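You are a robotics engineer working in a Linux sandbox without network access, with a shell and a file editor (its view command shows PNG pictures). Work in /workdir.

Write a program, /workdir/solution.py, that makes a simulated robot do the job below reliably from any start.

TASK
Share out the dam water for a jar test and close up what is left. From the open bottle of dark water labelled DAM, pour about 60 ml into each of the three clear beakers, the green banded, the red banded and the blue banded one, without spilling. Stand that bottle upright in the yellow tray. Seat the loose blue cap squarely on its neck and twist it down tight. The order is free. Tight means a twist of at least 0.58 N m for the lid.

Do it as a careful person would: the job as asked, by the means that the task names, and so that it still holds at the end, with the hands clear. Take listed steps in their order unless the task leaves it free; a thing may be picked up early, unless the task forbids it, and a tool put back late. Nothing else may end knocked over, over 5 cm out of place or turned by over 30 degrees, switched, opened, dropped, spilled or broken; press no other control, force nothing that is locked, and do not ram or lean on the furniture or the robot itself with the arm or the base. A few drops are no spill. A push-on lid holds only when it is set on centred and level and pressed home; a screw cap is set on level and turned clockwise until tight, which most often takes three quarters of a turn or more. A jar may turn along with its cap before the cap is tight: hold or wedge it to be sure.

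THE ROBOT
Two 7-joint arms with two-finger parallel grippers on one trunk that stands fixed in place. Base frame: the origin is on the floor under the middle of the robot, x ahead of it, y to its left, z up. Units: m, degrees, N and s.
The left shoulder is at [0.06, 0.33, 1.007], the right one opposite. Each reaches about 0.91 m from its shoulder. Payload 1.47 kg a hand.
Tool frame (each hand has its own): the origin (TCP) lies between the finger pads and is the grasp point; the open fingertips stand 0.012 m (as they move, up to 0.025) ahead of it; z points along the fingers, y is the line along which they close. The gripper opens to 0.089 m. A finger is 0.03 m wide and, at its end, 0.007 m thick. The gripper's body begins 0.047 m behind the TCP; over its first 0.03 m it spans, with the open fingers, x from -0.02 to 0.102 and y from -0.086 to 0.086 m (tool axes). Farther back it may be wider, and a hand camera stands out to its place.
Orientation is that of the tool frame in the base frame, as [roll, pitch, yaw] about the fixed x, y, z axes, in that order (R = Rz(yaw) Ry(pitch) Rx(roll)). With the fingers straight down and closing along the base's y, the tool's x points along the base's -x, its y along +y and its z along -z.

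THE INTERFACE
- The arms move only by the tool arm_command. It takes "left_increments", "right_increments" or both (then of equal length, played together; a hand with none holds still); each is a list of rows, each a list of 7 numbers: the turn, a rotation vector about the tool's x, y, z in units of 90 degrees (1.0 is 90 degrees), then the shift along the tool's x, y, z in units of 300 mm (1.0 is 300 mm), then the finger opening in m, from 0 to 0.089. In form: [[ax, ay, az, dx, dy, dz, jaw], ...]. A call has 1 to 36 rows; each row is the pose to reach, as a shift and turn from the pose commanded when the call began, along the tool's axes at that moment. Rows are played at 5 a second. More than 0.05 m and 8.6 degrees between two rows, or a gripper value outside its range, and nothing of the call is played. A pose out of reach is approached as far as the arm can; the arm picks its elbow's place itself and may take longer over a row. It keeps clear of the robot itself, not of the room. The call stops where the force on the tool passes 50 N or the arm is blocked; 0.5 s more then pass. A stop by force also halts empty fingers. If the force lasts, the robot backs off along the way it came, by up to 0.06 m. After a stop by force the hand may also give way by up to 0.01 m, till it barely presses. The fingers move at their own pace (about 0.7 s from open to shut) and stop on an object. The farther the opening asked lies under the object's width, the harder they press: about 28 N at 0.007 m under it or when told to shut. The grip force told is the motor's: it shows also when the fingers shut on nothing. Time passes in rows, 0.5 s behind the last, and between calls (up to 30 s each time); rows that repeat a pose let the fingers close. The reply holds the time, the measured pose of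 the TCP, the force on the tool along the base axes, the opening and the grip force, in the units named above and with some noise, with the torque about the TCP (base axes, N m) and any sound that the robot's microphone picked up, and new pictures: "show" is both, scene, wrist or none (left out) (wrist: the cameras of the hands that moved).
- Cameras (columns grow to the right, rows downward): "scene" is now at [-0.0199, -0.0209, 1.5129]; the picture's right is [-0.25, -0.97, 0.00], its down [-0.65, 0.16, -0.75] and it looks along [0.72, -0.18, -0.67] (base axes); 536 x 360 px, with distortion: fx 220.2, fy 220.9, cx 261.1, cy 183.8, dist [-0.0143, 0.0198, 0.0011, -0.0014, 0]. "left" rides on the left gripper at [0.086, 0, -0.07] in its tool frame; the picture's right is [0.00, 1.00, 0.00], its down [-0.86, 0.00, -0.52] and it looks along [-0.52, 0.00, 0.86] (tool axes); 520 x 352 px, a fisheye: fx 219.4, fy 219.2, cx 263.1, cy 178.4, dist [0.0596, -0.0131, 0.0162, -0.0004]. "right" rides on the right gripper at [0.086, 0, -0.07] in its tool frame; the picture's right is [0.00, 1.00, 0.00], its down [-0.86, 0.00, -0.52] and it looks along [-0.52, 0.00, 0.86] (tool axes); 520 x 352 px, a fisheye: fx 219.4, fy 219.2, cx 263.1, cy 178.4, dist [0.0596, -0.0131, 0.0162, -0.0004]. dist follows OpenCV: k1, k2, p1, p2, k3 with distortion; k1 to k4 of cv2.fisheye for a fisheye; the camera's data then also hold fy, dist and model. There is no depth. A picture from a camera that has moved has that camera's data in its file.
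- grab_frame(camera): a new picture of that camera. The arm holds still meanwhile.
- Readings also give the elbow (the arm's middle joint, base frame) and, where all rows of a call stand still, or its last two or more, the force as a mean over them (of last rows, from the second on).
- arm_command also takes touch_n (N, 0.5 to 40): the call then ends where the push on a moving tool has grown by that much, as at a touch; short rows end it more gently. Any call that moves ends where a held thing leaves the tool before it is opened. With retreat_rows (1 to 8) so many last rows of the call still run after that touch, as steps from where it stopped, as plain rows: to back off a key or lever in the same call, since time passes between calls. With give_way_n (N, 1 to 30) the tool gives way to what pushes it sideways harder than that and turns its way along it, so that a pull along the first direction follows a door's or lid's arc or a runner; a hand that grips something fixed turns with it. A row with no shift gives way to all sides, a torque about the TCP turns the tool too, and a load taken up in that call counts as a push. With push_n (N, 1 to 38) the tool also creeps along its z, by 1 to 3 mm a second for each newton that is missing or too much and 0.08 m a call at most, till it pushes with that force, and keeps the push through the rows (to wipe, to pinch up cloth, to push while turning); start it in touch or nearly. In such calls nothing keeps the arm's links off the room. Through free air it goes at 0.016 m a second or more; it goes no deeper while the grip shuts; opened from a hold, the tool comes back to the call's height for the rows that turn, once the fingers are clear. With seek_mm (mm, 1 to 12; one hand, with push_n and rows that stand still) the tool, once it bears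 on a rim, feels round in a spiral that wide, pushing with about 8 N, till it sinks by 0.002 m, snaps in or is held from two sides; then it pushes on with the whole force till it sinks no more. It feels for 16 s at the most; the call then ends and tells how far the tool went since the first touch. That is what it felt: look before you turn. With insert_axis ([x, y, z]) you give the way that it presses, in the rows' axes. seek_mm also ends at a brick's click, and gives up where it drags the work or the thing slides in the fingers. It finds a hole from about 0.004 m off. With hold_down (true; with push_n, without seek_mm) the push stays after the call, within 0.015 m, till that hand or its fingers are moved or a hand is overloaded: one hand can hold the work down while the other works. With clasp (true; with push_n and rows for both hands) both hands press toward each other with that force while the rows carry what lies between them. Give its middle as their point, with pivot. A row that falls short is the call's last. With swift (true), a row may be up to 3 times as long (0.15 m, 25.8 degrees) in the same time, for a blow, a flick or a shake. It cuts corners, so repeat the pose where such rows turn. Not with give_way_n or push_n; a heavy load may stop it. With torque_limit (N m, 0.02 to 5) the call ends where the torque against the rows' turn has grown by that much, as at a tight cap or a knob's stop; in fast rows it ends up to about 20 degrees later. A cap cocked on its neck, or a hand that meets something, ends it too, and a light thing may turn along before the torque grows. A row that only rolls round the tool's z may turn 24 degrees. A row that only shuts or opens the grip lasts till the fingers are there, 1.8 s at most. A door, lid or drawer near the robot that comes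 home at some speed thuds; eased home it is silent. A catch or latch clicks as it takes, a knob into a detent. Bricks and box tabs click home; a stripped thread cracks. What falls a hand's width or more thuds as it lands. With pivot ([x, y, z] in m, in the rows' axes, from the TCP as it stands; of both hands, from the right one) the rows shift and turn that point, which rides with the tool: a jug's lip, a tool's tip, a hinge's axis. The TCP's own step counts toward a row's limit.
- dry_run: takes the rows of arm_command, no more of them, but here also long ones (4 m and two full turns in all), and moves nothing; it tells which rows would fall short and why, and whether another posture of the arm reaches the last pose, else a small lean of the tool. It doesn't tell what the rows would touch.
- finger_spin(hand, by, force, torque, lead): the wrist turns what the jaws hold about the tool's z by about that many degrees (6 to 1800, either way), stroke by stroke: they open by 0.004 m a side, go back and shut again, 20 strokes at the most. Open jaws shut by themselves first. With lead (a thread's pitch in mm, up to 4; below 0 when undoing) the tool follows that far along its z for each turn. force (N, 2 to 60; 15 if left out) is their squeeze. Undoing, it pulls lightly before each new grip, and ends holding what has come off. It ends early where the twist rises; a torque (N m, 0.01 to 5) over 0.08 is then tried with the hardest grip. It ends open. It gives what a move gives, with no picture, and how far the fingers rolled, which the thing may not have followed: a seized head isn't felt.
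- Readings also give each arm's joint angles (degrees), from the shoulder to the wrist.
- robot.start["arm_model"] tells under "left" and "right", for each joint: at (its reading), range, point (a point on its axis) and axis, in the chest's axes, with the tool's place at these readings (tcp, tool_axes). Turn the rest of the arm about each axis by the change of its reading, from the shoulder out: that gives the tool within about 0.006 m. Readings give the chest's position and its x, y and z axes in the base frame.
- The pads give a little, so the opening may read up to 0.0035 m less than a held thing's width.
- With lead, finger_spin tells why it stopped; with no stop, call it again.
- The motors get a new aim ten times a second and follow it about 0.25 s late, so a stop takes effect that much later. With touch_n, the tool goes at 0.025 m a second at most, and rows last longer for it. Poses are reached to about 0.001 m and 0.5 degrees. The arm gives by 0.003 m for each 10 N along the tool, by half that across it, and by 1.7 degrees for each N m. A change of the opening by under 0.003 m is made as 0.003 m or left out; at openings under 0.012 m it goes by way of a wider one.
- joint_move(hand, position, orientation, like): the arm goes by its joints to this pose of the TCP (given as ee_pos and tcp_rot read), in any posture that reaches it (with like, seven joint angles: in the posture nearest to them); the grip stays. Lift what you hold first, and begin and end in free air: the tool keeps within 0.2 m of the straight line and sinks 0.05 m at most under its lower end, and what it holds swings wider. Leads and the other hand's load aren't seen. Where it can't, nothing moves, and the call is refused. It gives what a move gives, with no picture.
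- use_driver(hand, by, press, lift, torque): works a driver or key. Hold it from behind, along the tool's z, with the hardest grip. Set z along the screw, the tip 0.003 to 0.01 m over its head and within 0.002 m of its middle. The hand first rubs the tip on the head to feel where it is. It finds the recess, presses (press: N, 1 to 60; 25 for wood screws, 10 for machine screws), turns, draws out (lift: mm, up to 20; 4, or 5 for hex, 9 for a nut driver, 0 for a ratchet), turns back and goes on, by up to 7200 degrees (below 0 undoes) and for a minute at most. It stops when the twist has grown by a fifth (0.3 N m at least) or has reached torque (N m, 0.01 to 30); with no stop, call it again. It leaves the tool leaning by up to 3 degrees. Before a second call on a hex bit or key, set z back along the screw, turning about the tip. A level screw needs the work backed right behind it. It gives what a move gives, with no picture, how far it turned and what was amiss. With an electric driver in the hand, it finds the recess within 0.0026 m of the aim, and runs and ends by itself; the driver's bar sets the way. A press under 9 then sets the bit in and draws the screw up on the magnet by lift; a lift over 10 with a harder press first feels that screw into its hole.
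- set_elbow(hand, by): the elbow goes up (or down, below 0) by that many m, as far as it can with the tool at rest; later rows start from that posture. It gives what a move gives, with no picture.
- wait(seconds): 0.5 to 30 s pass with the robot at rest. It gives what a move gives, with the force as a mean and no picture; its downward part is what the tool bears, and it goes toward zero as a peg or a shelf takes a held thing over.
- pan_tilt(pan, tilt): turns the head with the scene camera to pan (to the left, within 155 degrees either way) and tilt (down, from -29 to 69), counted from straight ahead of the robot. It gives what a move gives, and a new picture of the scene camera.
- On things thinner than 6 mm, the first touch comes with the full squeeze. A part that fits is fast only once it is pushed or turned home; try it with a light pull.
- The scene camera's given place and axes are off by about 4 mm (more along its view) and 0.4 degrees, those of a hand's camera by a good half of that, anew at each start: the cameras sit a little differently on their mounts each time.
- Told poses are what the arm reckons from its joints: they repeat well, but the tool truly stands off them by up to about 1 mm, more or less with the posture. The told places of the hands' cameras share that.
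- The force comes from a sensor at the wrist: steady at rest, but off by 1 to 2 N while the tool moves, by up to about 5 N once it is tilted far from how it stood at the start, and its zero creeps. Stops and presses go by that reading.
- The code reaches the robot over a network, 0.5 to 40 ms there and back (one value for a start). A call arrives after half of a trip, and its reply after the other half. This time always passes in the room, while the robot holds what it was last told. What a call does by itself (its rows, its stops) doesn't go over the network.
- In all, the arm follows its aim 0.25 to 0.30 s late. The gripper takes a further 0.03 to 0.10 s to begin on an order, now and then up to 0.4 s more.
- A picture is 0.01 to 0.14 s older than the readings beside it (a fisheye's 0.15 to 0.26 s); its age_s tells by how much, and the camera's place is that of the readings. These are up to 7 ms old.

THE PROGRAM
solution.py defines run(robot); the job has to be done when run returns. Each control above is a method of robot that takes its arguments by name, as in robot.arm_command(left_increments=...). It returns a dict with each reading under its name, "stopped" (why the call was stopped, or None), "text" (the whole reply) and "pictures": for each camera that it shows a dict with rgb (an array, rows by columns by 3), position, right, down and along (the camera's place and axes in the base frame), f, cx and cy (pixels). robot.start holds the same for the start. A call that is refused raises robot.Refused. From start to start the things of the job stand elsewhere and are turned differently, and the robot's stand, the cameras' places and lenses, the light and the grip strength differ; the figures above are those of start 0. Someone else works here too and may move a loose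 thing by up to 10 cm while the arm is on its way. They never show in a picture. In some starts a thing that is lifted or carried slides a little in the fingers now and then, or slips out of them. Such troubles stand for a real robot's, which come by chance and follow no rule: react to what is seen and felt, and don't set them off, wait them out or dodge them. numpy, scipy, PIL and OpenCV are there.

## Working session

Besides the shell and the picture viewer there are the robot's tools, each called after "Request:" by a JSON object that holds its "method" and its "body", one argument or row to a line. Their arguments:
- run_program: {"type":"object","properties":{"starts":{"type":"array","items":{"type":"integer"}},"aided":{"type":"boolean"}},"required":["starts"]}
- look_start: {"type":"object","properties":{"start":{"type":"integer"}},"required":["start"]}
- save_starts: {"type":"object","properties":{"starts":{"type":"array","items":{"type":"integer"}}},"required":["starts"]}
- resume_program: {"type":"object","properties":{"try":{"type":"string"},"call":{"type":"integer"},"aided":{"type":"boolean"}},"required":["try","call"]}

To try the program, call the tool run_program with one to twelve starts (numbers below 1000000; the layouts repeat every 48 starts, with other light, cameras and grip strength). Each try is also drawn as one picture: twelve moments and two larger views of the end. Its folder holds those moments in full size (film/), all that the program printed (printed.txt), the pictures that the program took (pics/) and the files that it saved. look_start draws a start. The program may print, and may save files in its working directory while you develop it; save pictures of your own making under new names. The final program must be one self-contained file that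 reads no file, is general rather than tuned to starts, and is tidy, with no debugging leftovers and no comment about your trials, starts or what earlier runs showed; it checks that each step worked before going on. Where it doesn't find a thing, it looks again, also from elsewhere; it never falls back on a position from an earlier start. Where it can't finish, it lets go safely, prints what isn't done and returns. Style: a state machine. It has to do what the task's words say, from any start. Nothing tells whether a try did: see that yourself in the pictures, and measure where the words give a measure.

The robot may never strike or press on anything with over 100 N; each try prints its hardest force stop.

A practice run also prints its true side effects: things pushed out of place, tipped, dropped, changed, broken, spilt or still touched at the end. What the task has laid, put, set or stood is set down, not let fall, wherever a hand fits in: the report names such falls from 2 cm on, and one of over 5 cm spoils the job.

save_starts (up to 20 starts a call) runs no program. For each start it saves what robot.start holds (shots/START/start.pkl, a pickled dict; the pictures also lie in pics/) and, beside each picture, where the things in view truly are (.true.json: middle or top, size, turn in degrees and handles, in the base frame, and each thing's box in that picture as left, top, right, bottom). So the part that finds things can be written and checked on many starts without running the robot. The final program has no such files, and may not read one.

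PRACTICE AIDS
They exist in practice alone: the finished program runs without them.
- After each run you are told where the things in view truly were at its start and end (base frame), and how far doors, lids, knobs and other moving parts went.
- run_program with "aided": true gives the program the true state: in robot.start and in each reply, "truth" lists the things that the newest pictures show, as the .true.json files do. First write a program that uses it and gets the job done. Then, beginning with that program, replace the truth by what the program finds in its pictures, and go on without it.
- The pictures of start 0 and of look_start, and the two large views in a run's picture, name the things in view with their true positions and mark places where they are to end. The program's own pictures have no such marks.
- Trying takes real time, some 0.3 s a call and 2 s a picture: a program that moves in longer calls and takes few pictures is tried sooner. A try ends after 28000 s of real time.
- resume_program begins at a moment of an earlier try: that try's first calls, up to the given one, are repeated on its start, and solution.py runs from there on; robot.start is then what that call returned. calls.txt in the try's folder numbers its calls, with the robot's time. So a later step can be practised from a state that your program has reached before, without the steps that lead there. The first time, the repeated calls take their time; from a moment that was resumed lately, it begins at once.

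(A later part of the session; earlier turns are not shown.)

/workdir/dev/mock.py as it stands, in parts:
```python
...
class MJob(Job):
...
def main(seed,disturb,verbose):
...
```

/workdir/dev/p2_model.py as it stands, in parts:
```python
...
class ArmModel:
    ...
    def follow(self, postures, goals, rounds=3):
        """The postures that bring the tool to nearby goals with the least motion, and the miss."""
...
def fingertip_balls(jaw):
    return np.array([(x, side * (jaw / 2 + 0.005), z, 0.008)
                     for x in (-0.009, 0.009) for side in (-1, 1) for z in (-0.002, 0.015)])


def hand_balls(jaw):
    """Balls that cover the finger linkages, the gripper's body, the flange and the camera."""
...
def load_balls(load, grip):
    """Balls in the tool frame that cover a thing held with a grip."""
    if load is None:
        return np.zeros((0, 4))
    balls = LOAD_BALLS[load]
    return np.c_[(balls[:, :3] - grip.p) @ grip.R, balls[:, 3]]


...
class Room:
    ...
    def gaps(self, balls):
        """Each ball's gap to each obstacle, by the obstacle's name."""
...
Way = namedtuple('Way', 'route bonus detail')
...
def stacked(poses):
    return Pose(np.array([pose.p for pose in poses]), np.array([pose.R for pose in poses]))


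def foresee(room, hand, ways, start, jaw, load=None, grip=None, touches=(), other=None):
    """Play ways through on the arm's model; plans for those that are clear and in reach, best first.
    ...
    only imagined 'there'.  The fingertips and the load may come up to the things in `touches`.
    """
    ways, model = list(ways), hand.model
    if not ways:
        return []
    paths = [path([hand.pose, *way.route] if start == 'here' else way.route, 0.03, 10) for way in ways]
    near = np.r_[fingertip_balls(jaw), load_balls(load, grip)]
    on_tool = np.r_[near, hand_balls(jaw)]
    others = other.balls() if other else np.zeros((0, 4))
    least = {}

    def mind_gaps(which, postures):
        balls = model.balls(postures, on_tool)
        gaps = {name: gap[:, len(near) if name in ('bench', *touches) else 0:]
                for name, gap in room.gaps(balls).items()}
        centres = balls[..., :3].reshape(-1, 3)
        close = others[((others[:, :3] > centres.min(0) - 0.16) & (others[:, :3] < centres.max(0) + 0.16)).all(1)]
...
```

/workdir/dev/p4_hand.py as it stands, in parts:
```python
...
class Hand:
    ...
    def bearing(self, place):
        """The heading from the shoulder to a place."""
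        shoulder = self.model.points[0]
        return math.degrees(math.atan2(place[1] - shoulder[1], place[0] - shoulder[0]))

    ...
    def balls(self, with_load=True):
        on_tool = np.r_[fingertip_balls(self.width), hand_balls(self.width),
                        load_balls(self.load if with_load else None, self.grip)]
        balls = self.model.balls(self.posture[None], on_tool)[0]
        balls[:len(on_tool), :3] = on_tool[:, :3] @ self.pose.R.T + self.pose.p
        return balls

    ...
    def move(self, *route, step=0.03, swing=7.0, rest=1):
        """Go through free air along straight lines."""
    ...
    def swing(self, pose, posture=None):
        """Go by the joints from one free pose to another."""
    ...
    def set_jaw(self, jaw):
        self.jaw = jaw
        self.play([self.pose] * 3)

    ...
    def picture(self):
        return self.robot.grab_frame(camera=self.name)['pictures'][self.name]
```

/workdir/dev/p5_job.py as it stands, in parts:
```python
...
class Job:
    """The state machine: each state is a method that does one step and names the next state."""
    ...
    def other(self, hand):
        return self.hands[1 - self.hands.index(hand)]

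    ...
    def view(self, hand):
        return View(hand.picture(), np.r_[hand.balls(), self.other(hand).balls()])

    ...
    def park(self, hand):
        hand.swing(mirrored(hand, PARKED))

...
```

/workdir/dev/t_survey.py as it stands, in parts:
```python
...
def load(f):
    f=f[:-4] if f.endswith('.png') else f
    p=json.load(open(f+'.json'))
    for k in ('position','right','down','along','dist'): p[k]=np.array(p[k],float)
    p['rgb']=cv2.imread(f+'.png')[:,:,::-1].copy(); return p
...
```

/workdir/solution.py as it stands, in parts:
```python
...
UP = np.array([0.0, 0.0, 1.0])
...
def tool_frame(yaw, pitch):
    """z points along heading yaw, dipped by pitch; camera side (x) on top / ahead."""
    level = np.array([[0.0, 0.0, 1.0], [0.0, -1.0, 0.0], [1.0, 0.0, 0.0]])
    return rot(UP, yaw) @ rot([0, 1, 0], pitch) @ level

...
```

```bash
        return 'pour' if self.unfilled() else 'stand_in_tray' if self.cap == 'tight' else 'set_down'

    def pour(self):
        """Give one beaker its share, taking the hardest one in reach first, while the tilt is least."""
        hand, places = self.carrier, self.room.places
        plans = [self.plan(hand, self.pouring_ways(hand, hand.grip, beaker), 'here', hand.width, (beaker,))
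                 for beaker in self.unfilled()]
        plan = min(filter(None, plans), key=lambda plan: plan.worth, default=None)
        if plan is None:
            return 'set_down'
        spout, (upright, peek) = plan.detail, plan.route[:2]
        aimed = places[spout.beaker]
        hand.move(upright, peek, step=0.02, swing=5)
        try:
            if self.still_there(hand, spout.beaker, aimed, 0.012):
                self.fill(hand, spout)
        finally:
            if hand.load:
                hand.move(peek, upright, step=0.02)
        return 'pour'

    def fill(self, hand, spout):
        """Tip the bottle step by step, each step aimed by the water that is seen in the beaker."""
        beaker, place = spout.beaker, self.room.places[spout.beaker]
        share = self.shares[beaker]
        both, tilt = self.water + share, TILTS[0]

        def tip(to, swing):
            tilts = np.linspace(tilt, to, math.ceil(abs(to - tilt) / swing) + 1)[1:]
            hand.move(*(tipped(hand.grip, place, spout, each) for each in tilts), swing=8)
            return to

        hand.move(tipped(hand.grip, place, spout, tilt), step=0.02, swing=5)
        try:
            tilt = tip(max(tilt + 1, tilt_keeping(self.water + 20)), 4)
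            while share < SHARE - 2.5 and tilt < TILTS[-1]:
                aim = share + min(22, max(0.75 * (SHARE - share), 3))
                tilt = tip(max(tilt + 0.2, tilt_keeping(both - aim)), 1)
                hand.weight(2.0)
                seen = see_water(self.view(hand), place)
                share = both - kept_at(tilt) if seen is None else seen
                both = share + kept_at(tilt)
                self.shares[beaker], self.water = share, both - share
                print(f'  {beaker}: tilt {tilt:.1f}, seen {seen}, both {both:.0f}')
        finally:
            if hand.load:
                tip(TILTS[0], 5)

    def set_down(self):
        """Stand the bottle on the bench where it can be capped, or else where the other hand can take it."""
        hand, spots = self.carrier, self.free_spots()
        if self.unfilled() or self.cap == 'tight':
            worths = self.grasp_worths(self.other(hand), spots, CARRY_GRIPS[:1], CARRY_H)
        else:
            worths = {spot: worth for spot, (worth, _) in self.capping_stations(spots).items()}
        ways = (way for spot, worth in worths.items() for way in ways_to_set(hand, hand.grip, spot, bonus=worth))
        plan = self.plan(hand, ways, 'here', OPEN, ('bottle',))
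        if plan is None:
            raise Stuck('no place to set the bottle down')
        self.put_down(hand, plan)
        return self.next_step()

    def take_cap(self):
        """Pick the cap up squarely and hold it ready beside the bottle."""
        hand = self.capper
        self.park(self.other(hand))
        found = self.come_over(hand, 'cap', CAP_H, 0.0, CAP_GRIPS)
        if found is None:
            return self.next_step()
        at, grip = found
        hand.move(at, step=0.008, rest=2)
        hand.close_on('cap', grip)
        del self.room.places['cap']
        plan = self.plan(hand, ways_to_wait(hand, grip, self.room.places['bottle']), 'here', hand.width, ('cap',))
        if plan is None:
            raise Stuck('no way to carry the cap')
        hand.move(*plan.route, step=0.02)
        return 'steady_bottle'

    def steady_bottle(self):
        """Hold the standing bottle low down, so that it can't shift or turn under the cap."""
        hand = self.other(self.capper)
        if self.capper.load is None:
            self.park(self.capper)
        plan = self.grasp_bottle(hand, STEADY_GRIPS, 0.0)
        if plan is None:
            return 'steady_bottle'
        hand.close_on('bottle', plan.detail.grip)
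        self.way_out = plan.route[1::-1]
        return 'seat_cap' if self.cap == 'loose' else 'tighten'

    def seat_cap(self):
        """Lower the cap onto the neck and press it on."""
        hand = self.capper
        found = self.come_over(hand, 'bottle', RING_H, SEATED_H, ((hand.grip, 0.0),))
        if found is None:
            return 'seat_cap'
        at, _ = found
        near = hand.pose
        hand.move(shifted(at, UP * (MOUTH_H - SEATED_H + 0.004)), step=0.005, rest=2)
        hand.lower(MOUTH_H - SEATED_H + 0.010)
        down = (-UP @ hand.pose.R).tolist()
        for feeling in ({}, {'seek_mm': 4}):
            print(f'  cap at {hand.load_frame().p[2] - BENCH:.4f}')
            hand.play([hand.pose] * 6, push_n=7, insert_axis=down, **feeling)
            print(f'  cap at {hand.load_frame().p[2] - BENCH:.4f}')
            if hand.load_frame().p[2] < BENCH + SEATED_H + 0.004:
                hand.let_go(CAP_JAW)
                self.cap = 'seated'
                break
        hand.move(shifted(near, UP * 0.02), step=0.015)
        return 'seat_cap' if self.cap == 'loose' else 'tighten'

    def tighten(self):
        """Screw the cap down until the wrist feels the twist, then let go with both hands."""
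        hand, holder = self.capper, self.other(self.capper)
        found = self.come_over(hand, 'bottle', SEATED_H + CAP_H, SEATED_H, CAP_GRIPS[:1])
        if found is None:
            return 'tighten'
        near = hand.pose
        hand.move(found[0], step=0.008, rest=2)
        for _ in range(3):
            reply = hand.note(self.robot.finger_spin(hand=hand.name, by=540, force=20, torque=TWIST, lead=3))
            print('  ' + ' / '.join(reply['text'].split('\n')[-3:]))
            if 'rose to the torque' in reply['text']:
                self.cap = 'tight'
                break
        hand.let_go(CAP_JAW)
        hand.move(shifted(near, UP * 0.02), step=0.015)
        if self.cap != 'tight':
            return 'tighten'
        hand.move(Pose(above(near.p, FREE_H) - heading(hand.bearing(near.p)) * 0.08, near.R))
        self.park(hand)
        holder.let_go()
        holder.move(*self.way_out)
        return self.next_step()

    def stand_in_tray(self):
        """Carry the closed bottle to the tray, look at the tray again, and stand the bottle in it."""
        hand = self.carrier
        self.look(hand)
        plan = self.plan(hand, self.tray_ways(hand, hand.grip), 'here', OPEN, ('bottle',))
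        if plan is None:
            return 'set_down'
        over, changes = plan.route[0], self.room.changes
        short_of = [pose for pose in between(hand.pose, over, 0.02, 5) if apart(pose.p, over.p) > 0.2]
        if short_of:
            hand.move(short_of[-1])
            self.look(hand)
        if self.room.changes != changes:
            return 'stand_in_tray'
        self.put_down(hand, plan)
        return self.next_step()

    def withdraw(self):
        """Take the hands away and see that the closed bottle stands in the tray."""
        hand = min(self.hands, key=lambda hand: apart(hand.pose.p, self.room.places['bottle']))
        self.park(self.other(hand))
        hand.swing(Pose(np.array([0.47, self.room.places['bottle'][1], 1.18]), tool_frame(0, 35)))
        if 'bottle' not in self.look(hand):
            return 'survey'
        return 'finish' if self.in_tray() else self.next_step()

    def recover(self):
        """Put down what the hands hold and lift them clear, to start afresh."""
        for hand in sorted(self.hands, key=lambda hand: -hand.pose.p[2]):
            if hand.load and hand.load_frame().p[2] > BENCH + 0.004:
                ways = (way for spot in self.free_spots() for way in ways_to_set(hand, hand.grip, spot))
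                plan = self.plan(hand, ways, 'here', OPEN, (hand.load,))
                if plan is None:
                    raise Stuck(f'no place to put the {hand.load} down')
                self.put_down(hand, plan)
            elif hand.pose.p[2] < BENCH + FREE_H - 0.01:
                hand.let_go(CAP_JAW if hand.pose.R[2, 2] < -0.8 else OPEN)
                back = shifted(hand.pose, UP * 0.02 - hand.pose.R[:, 2] * 0.05)
                hand.move(back, Pose(above(back.p, FREE_H) - heading(hand.bearing(back.p)) * 0.04, back.R))
            hand.let_go()
            self.park(hand)
        return 'survey'


def run(robot):
    Job(robot).run()
EOF
sed -i 's/^FINGERTIP = 0.024$/CAMERA = np.array([0.086, 0.0, -0.07])/' p0_head.py
cat > mock.py <<'EOF'
"""Offline mock: kinematics by the program's own model, perception from the truth."""
import sys,pickle,time,io,contextlib,json,os
os.environ['OMP_NUM_THREADS']='1'; os.environ['OPENBLAS_NUM_THREADS']='1'
from truth import truth
for f in ('p0_head.py','p1_vision.py','p2_model.py','p3_ways.py','p4_hand.py','p5_job.py'):
    exec(compile(open('/workdir/dev/'+f).read(),f,'exec'))
def layout(s,rng=None):
    T={k:np.array(v,float) for k,v in truth(s).items()}
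    S=pickle.load(open(f'/workdir/shots/{s%48}/start.pkl','rb'))
    E=json.load(open('/workdir/dev/edges.json'))[str(s%48)]
    T['cap']=np.array(E['cap']); edge=E['edge']
    if rng is not None:
        for _ in range(200):
            n=rng.choice(['bottle','cap','green','red','blue']); a=rng.uniform(0,6.28); p=T[n]+rng.uniform(.04,.1)*heading(math.degrees(a))[:2]
            R=Room(); R.places=T
            if edge+.04<p[0]<edge+.27 and R.beyond_tray(p)>.05 and all(apart(p,T[k])>.085 for k in T if k not in(n,'tray')):
                T[n]=p; break
    return S,T,edge
class Refused(Exception): pass
class Mock:
    Refused=Refused
    def __init__(s,S,T,edge):
        s.start=S; s.T=T; s.edge=edge; s.t=0; s.log=[]; s.water=255.; s.sh=dict.fromkeys(BEAKERS,0.)
        ch=Pose(np.array(S['chest position']),np.eye(3))
        s.m={h:ArmModel(S['arm_model'][h],ch) for h in('left','right')}
        for m in s.m.values(): m.high[3]=math.radians(181); m.low[3]=math.radians(24)
        s.q={h:np.radians(S[h+'_joint angles']) for h in s.m}; s.w=dict.fromkeys(s.m,OPEN); s.job=None
    def pose(s,h):
        t=s.m[h].links(s.q[h][None])[0]; return Pose(t.p[0],t.R[0])
    def reply(s,stopped=None,text=''):
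        r={'stopped':stopped,'text':text,'t':s.t}
        for i,h in enumerate(('right','left')):
            p=s.pose(h); r[h+'_ee_pos']=p.p.tolist(); r[h+'_tcp_rot']=Rotation.from_matrix(p.R).as_euler('xyz',degrees=True).tolist()
            r[h+'_joint angles']=np.degrees(s.q[h]).tolist(); r[h+'_width']=s.w[h]
            r[h+'_mean force']=[0,0,-(s.water*.00981+.25) if s.job.hands[i].load=='bottle' else 0]; r[h+'_moment']=[0,0,.7]; r[h+'_ft_force']=[0,0,0]
        return r
    def goto(s,h,pose):
        for p in between(s.pose(h),pose,.03,8): s.q[h]=s.m[h].follow(s.q[h][None],stacked([p]),4)[0][0][...]
    def arm_command(s,touch_n=None,**kw):
        h='left' if 'left_increments' in kw else 'right'; rows=kw[h+'_increments']; b=s.pose(h); assert 1<=len(rows)<=36
        hand=s.job.hands[h=='left']; s.t+=.5; last=np.zeros(6)
        for r in rows:
            d=np.array(r[:6])-last; last=np.array(r[:6]); assert np.linalg.norm(d[3:])*.3<.05
            s.goto(h,Pose(b.p+b.R@np.array(r[3:6])*.3,b.R@Rotation.from_rotvec(np.array(r[:3])*math.pi/2).as_matrix())); s.t+=.2
            s.w[h]=.058 if abs(r[6]-.045)<1e-6 else .0415 if r[6]<.03 else r[6]
            if hand.load and touch_n:
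                hand.pose=s.pose(h); f=hand.load_frame().p
                onb=hand.load=='cap' and 'bottle' in s.T and apart(f,s.T['bottle'])<.01
                if f[2]<BENCH+(SEATED_H if onb else .002):
                    if onb: s.T.pop('cap',None)
                    else: s.T[hand.load]=f[:2]
                    return s.reply('touch')
        return s.reply()
    def dry_run(s,**kw): return {'text':'every row is in reach'}
    def joint_move(s,hand,position,orientation,like):
        g=Pose(np.array(position),Rotation.from_euler('xyz',orientation,degrees=True).as_matrix())
        s.q[hand]=s.m[hand].follow(np.radians(like)[None],stacked([g]),6)[0][0]; s.t+=4; return s.reply()
    def wait(s,seconds): s.t+=seconds; return s.reply()
    def finger_spin(s,**kw): s.t+=26; return s.reply(text='fingers rolled: 240.0\nstrokes: 4\nstopped: the twist at the wrist rose to the torque asked for')
class MJob(Job):
    def view(s,hand): return hand
    def take_in(s,view):
        held=[h.load for h in s.hands]; seen={}
        for n,p in s.robot.T.items():
            if n in held and not(n=='bottle' and n in s.room.places): continue
            seen[n]=Sighting(p,2.); s.room.note(n,seen[n])
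        return seen
    def plan(s,hand,ways,start,jaw,touches):
        p=Job.plan(s,hand,ways,start,jaw,touches)
        if start=='here':
            d=p and p.detail
            print('   plan',hand.name,touches,None if p is None else round(p.worth,2),
              (d.beaker,round(d.yaw),round(d.towards-d.yaw),d.lift) if isinstance(d,Spout) else (np.round(d.place,3),round(math.degrees(math.asin(-d.grip.R[2,2]*.99999)))) if d else '')
            if p: s.robot.log.append((round(p.worth,1),touches[0],hand.name))
        return p
    def check_grip(s,*a,**k): return False
def main(seed,disturb,verbose):
    global see_water,see_tray,see_bench_edge
    S,T,edge=layout(seed,np.random.default_rng(seed) if disturb else None); r=Mock(S,T,edge)
    see_bench_edge=lambda v:edge; see_tray=lambda v,b:(T['tray'],.8)
    def see_water(hand,place):
        b=min(BEAKERS,key=lambda b:apart(T[b],place)); k=kept_at(math.degrees(math.acos(hand.load_frame().R[2,2])))
        if k<r.water: r.sh[b]+=r.water-k; r.water=k
        return r.sh[b]
    j=r.job=MJob(r); t0=time.time(); buf=io.StringIO()
    with contextlib.redirect_stdout(buf): j.run()
    out=buf.getvalue()
    if verbose: print({k:np.round(v,3).tolist() for k,v in T.items()}); print(out)
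    L=out.split('\n'); st=[l for l in L if l and not l.startswith(' ')]
    print(seed,st[-1][:40],'takes',st.count('take_bottle'),'rec',st.count('recover'),'cap',j.capper and j.capper.name,'sim %.0f cpu %.0f'%(r.t,time.time()-t0),'worst',sorted(r.log)[:2],flush=True)
if __name__=='__main__':
    a=sys.argv[1:]; d='-d' in a; v='-v' in a
    for s in [int(x) for x in a if x[0]!='-']: main(s,d,v)
EOF
cat > edges.py <<'EOF'
import json,pickle
from t_survey import *
out={}
for s in range(48):
    S=pickle.load(open(f'/workdir/shots/{s}/start.pkl','rb')); T=truth(s)
    V=[View(S['pictures'][c]) for c in ('left','right')]
    e=see_bench_edge(V); e=min((.55,.6),key=lambda v:abs(v-e))
    cap=T.get('cap'); src='truth'
    if cap is None:
        c=[see_blue(View(S['pictures'][k]),(.6,.72,-.3,.45),'cap') for k in ('left','right','scene')]
        c=[x for x in c if x]
        if c: cap=max(c,key=lambda x:x.worth).place.tolist(); src='seen'
        else:
            src='guess'; x=.63 if T['bottle'][0]<.8 else .68
            for d in (-.06,.06,-.1,.1,-.14,.14,-.2,.2):
                cap=[x,T['bottle'][1]+d]
                if all(apart(cap,T[k])>.09 for k in ('bottle',)+BEAKERS) and apart(cap,T['tray'])>.19: break
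    out[s]={'edge':e,'cap':cap}; print(s,e,np.round(cap,3),src,end=' | ')
json.dump(out,open('edges.json','w'))
EOF
python3 edges.py; time python3 mock.py -v 0
```

```text
0 0.55 [ 0.63  -0.088] truth | 1 0.55 [ 0.63  -0.059] truth | 2 0.55 [0.63  0.144] truth | 3 0.6 [0.68  0.032] truth | 4 0.55 [0.63  0.019] truth | 5 0.55 [0.63  0.291] truth | 6 0.6 [0.629 0.07 ] truth | 7 0.6 [ 0.68  -0.006] truth | 8 0.55 [0.63  0.084] truth | 9 0.6 [ 0.68  -0.105] truth | 10 0.55 [ 0.68  -0.046] truth | 11 0.55 [0.63  0.175] truth | 12 0.55 [ 0.63  -0.023] truth | 13 0.55 [0.629 0.236] seen | 14 0.55 [0.63 0.23] truth | 15 0.6 [ 0.69  -0.035] seen | 16 0.55 [0.627 0.189] seen | 17 0.55 [0.63  0.201] truth | 18 0.55 [0.663 0.067] seen | 19 0.55 [ 0.647 -0.06 ] seen | 20 0.55 [ 0.682 -0.048] seen | 21 0.6 [0.691 0.137] seen | 22 0.55 [0.646 0.101] seen | 23 0.55 [0.63  0.077] truth | 24 0.55 [0.636 0.178] seen | 25 0.55 [0.631 0.259] seen | 26 0.55 [0.635 0.006] seen | 27 0.55 [ 0.63  -0.085] truth | 28 0.6 [ 0.684 -0.075] seen | 29 0.55 [0.634 0.203] seen | 30 0.55 [ 0.63  -0.071] truth | 31 0.55 [0.635 0.225] seen | 32 0.55 [0.632 0.188] seen | 33 0.6 [0.68  0.157] seen | 34 0.6 [ 0.692 -0.041] seen | 35 0.55 [ 0.629 -0.102] seen | 36 0.6 [ 0.683 -0.003] seen | 37 0.55 [0.63  0.218] guess | 38 0.55 [0.63  0.246] truth | 39 0.55 [ 0.63  -0.024] truth | 40 0.55 [0.622 0.159] seen | 41 0.55 [ 0.63  -0.101] truth | 42 0.55 [0.64  0.034] seen | 43 0.55 [ 0.63  -0.245] guess | 44 0.6 [0.679 0.072] seen | 45 0.55 [0.63  0.015] seen | 46 0.6 [ 0.68  -0.091] truth | 47 0.55 [0.622 0.216] seen | {'bottle': [0.595, -0.225], 'green': [0.624, -0.388], 'red': [0.732, -0.562], 'blue': [0.73, -0.247], 'tray': [0.69, 0.178, -101.0], 'cap': [0.7, -0.155]}
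survey
take_bottle
   plan right ('bottle',) -1.3 (array([ 0.628, -0.172]), 22)
  the bottle holds about 255 ml
pour
   plan right ('green',) -0.66 ('green', -66, 45, 0.0)
   plan right ('red',) -2.13 ('red', -49, 60, 0.0)
   plan right ('blue',) -0.64 ('blue', -53, -45, 0.0)
  red: tilt 65.9, seen 22.000000000000085, both 255
  red: tilt 70.3, seen 44.000000000000085, both 255
  red: tilt 72.2, seen 56.00000000000014, both 255
  red: tilt 72.5, seen 58.99999999999997, both 255
pour
   plan right ('green',) -1.4 ('green', -6, 45, 0.0)
   plan right ('blue',) -2.23 ('blue', -53, -60, 0.0)
  blue: tilt 75.3, seen 22.000000000010374, both 196
  blue: tilt 78.0, seen 44.000000000004746, both 196
  blue: tilt 79.3, seen 55.999999999999716, both 196
  blue: tilt 79.7, seen 58.99999999999733, both 196
pour
   plan right ('green',) -1.73 ('green', -66, 45, 0.0)
  green: tilt 82.2, seen 21.99999999999946, both 137
  green: tilt 84.8, seen 43.99999999999933, both 137
  green: tilt 86.3, seen 56.00000000000003, both 137
  green: tilt 86.6, seen 58.99999999999949, both 137
pour
set_down
   plan right ('bottle',) -2.21 (array([ 0.595, -0.225]), 22)
take_cap
   plan right ('cap',) -0.87 (array([ 0.63 , -0.088]), 90)
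   plan right ('cap',) -1.25 
steady_bottle
   plan left ('bottle',) -1.43 (array([ 0.595, -0.225]), 5)
seat_cap
   plan right ('bottle',) None 
  the right hand has no clear way to the bottle
recover
   plan right ('cap',) -2.99 (array([ 0.7  , -0.155]), 90)
survey
take_cap
   plan right ('cap',) -1.76 (array([ 0.7  , -0.155]), 90)
   plan right ('cap',) -1.47 
steady_bottle
   plan left ('bottle',) -1.38 (array([ 0.595, -0.225]), 5)
seat_cap
   plan right ('bottle',) None 
  the right hand has no clear way to the bottle
recover
   plan right ('cap',) -2.83 (array([ 0.7  , -0.155]), 90)
survey
take_cap
   plan right ('cap',) -1.76 (array([ 0.7  , -0.155]), 90)
   plan right ('cap',) -1.47 
steady_bottle
   plan left ('bottle',) -1.38 (array([ 0.595, -0.225]), 5)
seat_cap
   plan right ('bottle',) None 
  the right hand has no clear way to the bottle
recover
   plan right ('cap',) -2.83 (array([ 0.7  , -0.155]), 90)
survey
take_cap
   plan right ('cap',) -1.76 (array([ 0.7  , -0.155]), 90)
   plan right ('cap',) -1.47 
steady_bottle
   plan left ('bottle',) -1.38 (array([ 0.595, -0.225]), 5)
seat_cap
   plan right ('bottle',) None 
  the right hand has no clear way to the bottle
recover
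   plan right ('cap',) -2.83 (array([ 0.7  , -0.155]), 90)
survey
take_cap
   plan right ('cap',) -1.76 (array([ 0.7  , -0.155]), 90)
   plan right ('cap',) -1.47 
steady_bottle
   plan left ('bottle',) -1.38 (array([ 0.595, -0.225]), 5)
seat_cap
   plan right ('bottle',) None 
  the right hand has no clear way to the bottle
recover
   plan right ('cap',) -2.83 (array([ 0.7  , -0.155]), 90)
survey
recover
Not done: the cap is not tight; the bottle is not in the tray

0 Not done: the cap is not tight; the bott takes 1 rec 6 cap right sim 451 cpu 9 worst [(np.float64(-3.0), 'cap', 'right'), (np.float64(-2.8), 'cap', 'right')]
real	0m9.353s
user	0m9.214s
sys	0m0.122s
```

```bash
cd /workdir/dev; python3 - <<'EOF'
import json
E=json.load(open('edges.json'))
for s,e in E.items():
    if e['cap'][0]>.67: e['edge']=.6; e['cap'][0]=.68
    elif s!='6': e['cap'][0]=.63
json.dump(E,open('edges.json','w'))
EOF
cat > dbg.py <<'EOF'
import mock,sys
from mock import *
orig=MJob.plan
def plan(s,hand,ways,start,jaw,touches):
    ways=list(ways); p=orig(s,hand,ways,start,jaw,touches)
    if p is None and start=='here':
        on=np.r_[fingertip_balls(jaw),load_balls(hand.load,hand.grip),hand_balls(jaw)]; O=s.other(hand).balls(); n=8+len(load_balls(hand.load,hand.grip))
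        for w in ways[::max(1,len(ways)//14)]:
            q=hand.posture[None]; worst=(1,); bad=None
            P=path([hand.pose,*w.route],.03,10)
            for k,ps in enumerate(P):
                q,m=hand.model.follow(q,stacked([ps]),4); B=hand.model.balls(q,on)
                if m[0]>.002 and bad is None: bad=(k,np.degrees(q[0]).round().tolist())
                for nm,g in s.room.gaps(B).items():
                    g=g[0].copy()
                    if nm in('bench',*touches): g[:n]=1
                    worst=min(worst,(round(g.min(),4),nm,int(g.argmin()),k))
                D=cdist(B[0,:,:3],O[:,:3])-B[0,:,3:]-O[:,3]; worst=min(worst,(round(D.min(),4),'arm',str(np.unravel_index(D.argmin(),D.shape)),k))
            print(len(P),worst,bad,file=sys.stderr)
        sys.exit()
    return p
MJob.plan=plan
mock.main(int(sys.argv[1]),len(sys.argv)>2,True)
EOF
python3 dbg.py 0
```

```text
22 (np.float64(-0.034), 'arm', '(np.int64(8), np.int64(30))', 21) None
23 (np.float64(-0.034), 'arm', '(np.int64(8), np.int64(30))', 22) None
25 (np.float64(-0.034), 'arm', '(np.int64(8), np.int64(30))', 24) None
26 (np.float64(-0.034), 'arm', '(np.int64(8), np.int64(30))', 25) None
28 (np.float64(-0.034), 'arm', '(np.int64(8), np.int64(30))', 27) None
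29 (np.float64(-0.034), 'arm', '(np.int64(8), np.int64(30))', 28) None
31 (np.float64(-0.034), 'arm', '(np.int64(8), np.int64(30))', 30) None
32 (np.float64(-0.034), 'arm', '(np.int64(8), np.int64(30))', 31) None
31 (np.float64(-0.028), 'arm', '(np.int64(8), np.int64(30))', 30) (15, [70.0, 59.0, -113.0, 88.0, 57.0, 111.0, 175.0])
32 (np.float64(-0.0353), 'arm', '(np.int64(34), np.int64(42))', 31) (15, [83.0, 60.0, -120.0, 104.0, 61.0, 100.0, 175.0])
28 (np.float64(-0.0267), 'arm', '(np.int64(8), np.int64(30))', 27) (16, [64.0, 56.0, -103.0, 76.0, 58.0, 109.0, 175.0])
29 (np.float64(-0.0271), 'arm', '(np.int64(8), np.int64(30))', 28) (17, [78.0, 62.0, -114.0, 97.0, 65.0, 98.0, 175.0])
25 (np.float64(-0.0295), 'arm', '(np.int64(8), np.int64(30))', 24) (16, [64.0, 55.0, -103.0, 76.0, 58.0, 108.0, 175.0])
26 (np.float64(-0.0298), 'arm', '(np.int64(8), np.int64(30))', 25) (17, [78.0, 61.0, -114.0, 97.0, 64.0, 98.0, 175.0])
```

```bash
cd /workdir/dev; sed -i 's/others = other.balls() if other/others = other.balls(with_load=False) if other/' p2_model.py; sed -i 's/np.r_\[hand.balls(), self.other(hand).balls()\]/np.r_[hand.balls(), self.other(hand).balls(with_load=False)]/' p5_job.py; sed -i 's/round(p.worth,1),touches/round(float(p.worth),1),touches/' mock.py
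(python3 mock.py $(seq 0 23) > /tmp/a.txt 2>&1 & python3 mock.py $(seq 24 47) > /tmp/b.txt 2>&1; wait); cat /tmp/a.txt /tmp/b.txt
```

```text
0 Done. takes 2 rec 0 cap right sim 244 cpu 6 worst [(-2.2, 'blue', 'right'), (-2.2, 'bottle', 'right')]
1 Done. takes 2 rec 0 cap right sim 235 cpu 6 worst [(-3.0, 'red', 'right'), (-1.9, 'bottle', 'right')]
2 Done. takes 3 rec 0 cap left sim 269 cpu 8 worst [(-2.7, 'bottle', 'right'), (-2.0, 'red', 'left')]
3 Done. takes 2 rec 0 cap left sim 251 cpu 6 worst [(-2.9, 'bottle', 'right'), (-1.9, 'green', 'right')]
4 Not done: the cap is not tight; the bott takes 1 rec 6 cap left sim 306 cpu 7 worst [(-2.9, 'red', 'right'), (-2.3, 'bottle', 'right')]
5 Done. takes 2 rec 0 cap left sim 244 cpu 4 worst [(-3.7, 'red', 'left'), (-2.9, 'bottle', 'left')]
6 Done. takes 4 rec 0 cap right sim 289 cpu 7 worst [(-3.1, 'bottle', 'right'), (-2.7, 'bottle', 'left')]
7 Done. takes 2 rec 0 cap right sim 237 cpu 5 worst [(-3.9, 'bottle', 'right'), (-2.4, 'red', 'right')]
8 Done. takes 2 rec 0 cap left sim 245 cpu 5 worst [(-3.7, 'bottle', 'right'), (-2.6, 'green', 'right')]
9 Done. takes 2 rec 0 cap right sim 240 cpu 5 worst [(-3.2, 'bottle', 'right'), (-2.3, 'blue', 'right')]
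10 Done. takes 2 rec 0 cap right sim 231 cpu 5 worst [(-2.9, 'bottle', 'right'), (-2.2, 'green', 'right')]
11 Done. takes 3 rec 0 cap right sim 270 cpu 7 worst [(-3.5, 'bottle', 'right'), (-2.4, 'cap', 'right')]
12 Done. takes 2 rec 0 cap right sim 240 cpu 5 worst [(-3.4, 'bottle', 'right'), (-2.8, 'bottle', 'left')]
13 Not done: the cap is not tight; the bott takes 6 rec 6 cap None sim 312 cpu 8 worst [(-2.1, 'bottle', 'left'), (-1.8, 'bottle', 'left')]
14 Done. takes 2 rec 0 cap left sim 236 cpu 5 worst [(-3.0, 'red', 'left'), (-2.8, 'bottle', 'left')]
15 Done. takes 2 rec 0 cap right sim 237 cpu 4 worst [(-3.0, 'bottle', 'right'), (-2.5, 'red', 'right')]
16 Done. takes 2 rec 0 cap left sim 240 cpu 5 worst [(-3.1, 'red', 'left'), (-2.8, 'green', 'left')]
17 Done. takes 2 rec 0 cap left sim 246 cpu 6 worst [(-3.9, 'green', 'right'), (-2.7, 'red', 'right')]
18 Done. takes 2 rec 0 cap left sim 247 cpu 6 worst [(-2.5, 'green', 'right'), (-2.4, 'bottle', 'right')]
19 Done. takes 2 rec 0 cap left sim 252 cpu 5 worst [(-4.0, 'bottle', 'right'), (-2.5, 'green', 'right')]
20 Done. takes 2 rec 0 cap right sim 239 cpu 5 worst [(-3.0, 'bottle', 'right'), (-2.7, 'red', 'right')]
21 Done. takes 2 rec 0 cap left sim 246 cpu 5 worst [(-4.0, 'green', 'right'), (-2.6, 'bottle', 'right')]
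22 Done. takes 2 rec 0 cap right sim 238 cpu 5 worst [(-3.8, 'bottle', 'right'), (-2.3, 'bottle', 'right')]
23 Done. takes 2 rec 0 cap left sim 245 cpu 5 worst [(-3.2, 'bottle', 'right'), (-2.2, 'blue', 'right')]
24 Done. takes 3 rec 0 cap left sim 269 cpu 7 worst [(-3.5, 'bottle', 'right'), (-3.2, 'blue', 'left')]
25 Done. takes 2 rec 0 cap left sim 243 cpu 4 worst [(-4.7, 'bottle', 'left'), (-2.8, 'red', 'left')]
26 Done. takes 2 rec 0 cap right sim 244 cpu 6 worst [(-2.6, 'green', 'right'), (-2.5, 'bottle', 'right')]
27 Done. takes 3 rec 0 cap right sim 265 cpu 6 worst [(-3.2, 'bottle', 'right'), (-2.6, 'green', 'left')]
28 Done. takes 2 rec 0 cap right sim 236 cpu 5 worst [(-2.6, 'bottle', 'right'), (-2.1, 'red', 'right')]
29 Not done: the cap is not tight; the bott takes 1 rec 6 cap left sim 303 cpu 6 worst [(-3.3, 'red', 'left'), (-2.5, 'bottle', 'left')]
30 Done. takes 2 rec 0 cap right sim 233 cpu 5 worst [(-2.5, 'bottle', 'right'), (-1.8, 'green', 'right')]
31 Done. takes 2 rec 0 cap left sim 247 cpu 6 worst [(-3.1, 'bottle', 'right'), (-2.0, 'green', 'right')]
32 Done. takes 2 rec 0 cap left sim 235 cpu 4 worst [(-4.4, 'bottle', 'left'), (-2.6, 'cap', 'left')]
33 Done. takes 3 rec 0 cap left sim 279 cpu 7 worst [(-3.6, 'bottle', 'right'), (-2.1, 'blue', 'left')]
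34 Not done: the bottle is not in the tray takes 6 rec 1 cap right sim 303 cpu 12 worst [(-2.7, 'bottle', 'right'), (-2.2, 'blue', 'right')]
35 Done. takes 2 rec 0 cap right sim 235 cpu 5 worst [(-2.9, 'bottle', 'right'), (-2.6, 'blue', 'right')]
36 Not done: the cap is not tight; the bott takes 1 rec 6 cap left sim 314 cpu 6 worst [(-5.7, 'bottle', 'right'), (-3.3, 'cap', 'left')]
37 Done. takes 2 rec 0 cap left sim 242 cpu 5 worst [(-2.4, 'red', 'left'), (-2.2, 'bottle', 'left')]
38 Done. takes 2 rec 0 cap left sim 243 cpu 4 worst [(-3.0, 'bottle', 'right'), (-2.3, 'green', 'right')]
39 Done. takes 2 rec 0 cap right sim 241 cpu 5 worst [(-6.9, 'bottle', 'right'), (-4.0, 'bottle', 'left')]
40 Done. takes 2 rec 0 cap right sim 240 cpu 5 worst [(-3.5, 'bottle', 'right'), (-2.4, 'cap', 'right')]
41 Done. takes 3 rec 0 cap left sim 289 cpu 5 worst [(-6.9, 'bottle', 'right'), (-3.3, 'green', 'left')]
42 Not done: the cap is not tight; the bott takes 1 rec 6 cap left sim 306 cpu 6 worst [(-2.7, 'blue', 'right'), (-2.7, 'bottle', 'right')]
43 Done. takes 2 rec 0 cap right sim 238 cpu 4 worst [(-7.2, 'bottle', 'right'), (-3.2, 'cap', 'right')]
44 Done. takes 2 rec 0 cap right sim 240 cpu 5 worst [(-3.1, 'bottle', 'right'), (-2.9, 'blue', 'right')]
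45 Done. takes 2 rec 0 cap right sim 237 cpu 5 worst [(-2.1, 'bottle', 'right'), (-1.7, 'bottle', 'right')]
46 Not done: the cap is not tight; the bott takes 1 rec 6 cap right sim 304 cpu 6 worst [(-2.5, 'green', 'right'), (-2.4, 'bottle', 'right')]
47 Done. takes 3 rec 0 cap left sim 269 cpu 7 worst [(-2.7, 'blue', 'left'), (-2.5, 'bottle', 'right')]
```

```bash
cd /workdir/dev; cat > tail_cal.py <<'EOF'


def side_views(job):
    for b in BEAKERS:
        place = job.room.places[b]; best = None
        for hand in job.hands:
            ways = []
            for sw, roll, dist in itertools.product(range(-60, 61, 15), (-90, 0, 90), (0.10, 0.15)):
                yaw = hand.bearing(place) + sw
                at = Pose(above(place, 0.085 if roll else 0.05) - heading(yaw) * (dist - 0.02), tool_frame(yaw, 8) @ turn(UP, roll))
                eye = at.p + at.R @ CAMERA
                sight = np.array([[[*(eye + (above(place, 0.02) - eye) * t), 0.02] for t in np.linspace(0.1, 0.9, 9)]])
                if min(g.min() for n, g in job.room.gaps(sight).items() if n not in (b, 'bench')) > 0:
                    ways.append(Way([Pose(above(at.p, 0.24), at.R), at], (1.5 if roll else 0) - 10 * dist, None))
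            plans = foresee(job.room, hand, ways, 'there', 0.02)
            if plans and (best is None or plans[0].worth > best[0].worth): best = (plans[0], hand)
        if best is None: print('no side view', b); continue
        plan, hand = best
        job.park(job.other(hand)); hand.set_jaw(0.02); hand.swing(plan.route[0], plan.posture); hand.move(plan.route[1], rest=2)
        p = hand.picture(); import pickle; pickle.dump((p, place, job.shares[b]), open(f'side_{b}.pkl', 'wb'))
        hand.move(plan.route[0])


def run(robot):
    job = Job(robot)
    job.run()
    print('shares', job.shares)
    try:
        side_views(job)
    except Exception as e:
        print('side views failed', repr(e))
EOF
cat > mkdev.sh <<'EOF'
#!/bin/bash
cd /workdir/dev; cat p0_head.py p1_vision.py p2_model.py p3_ways.py p4_hand.py p5_job.py "$@" > /workdir/solution.py; python3 -m pyflakes /workdir/solution.py 2>/dev/null; wc -l /workdir/solution.py
EOF
chmod +x mkdev.sh; ./mkdev.sh tail_cal.py
```

```text
1338 /workdir/solution.py
```

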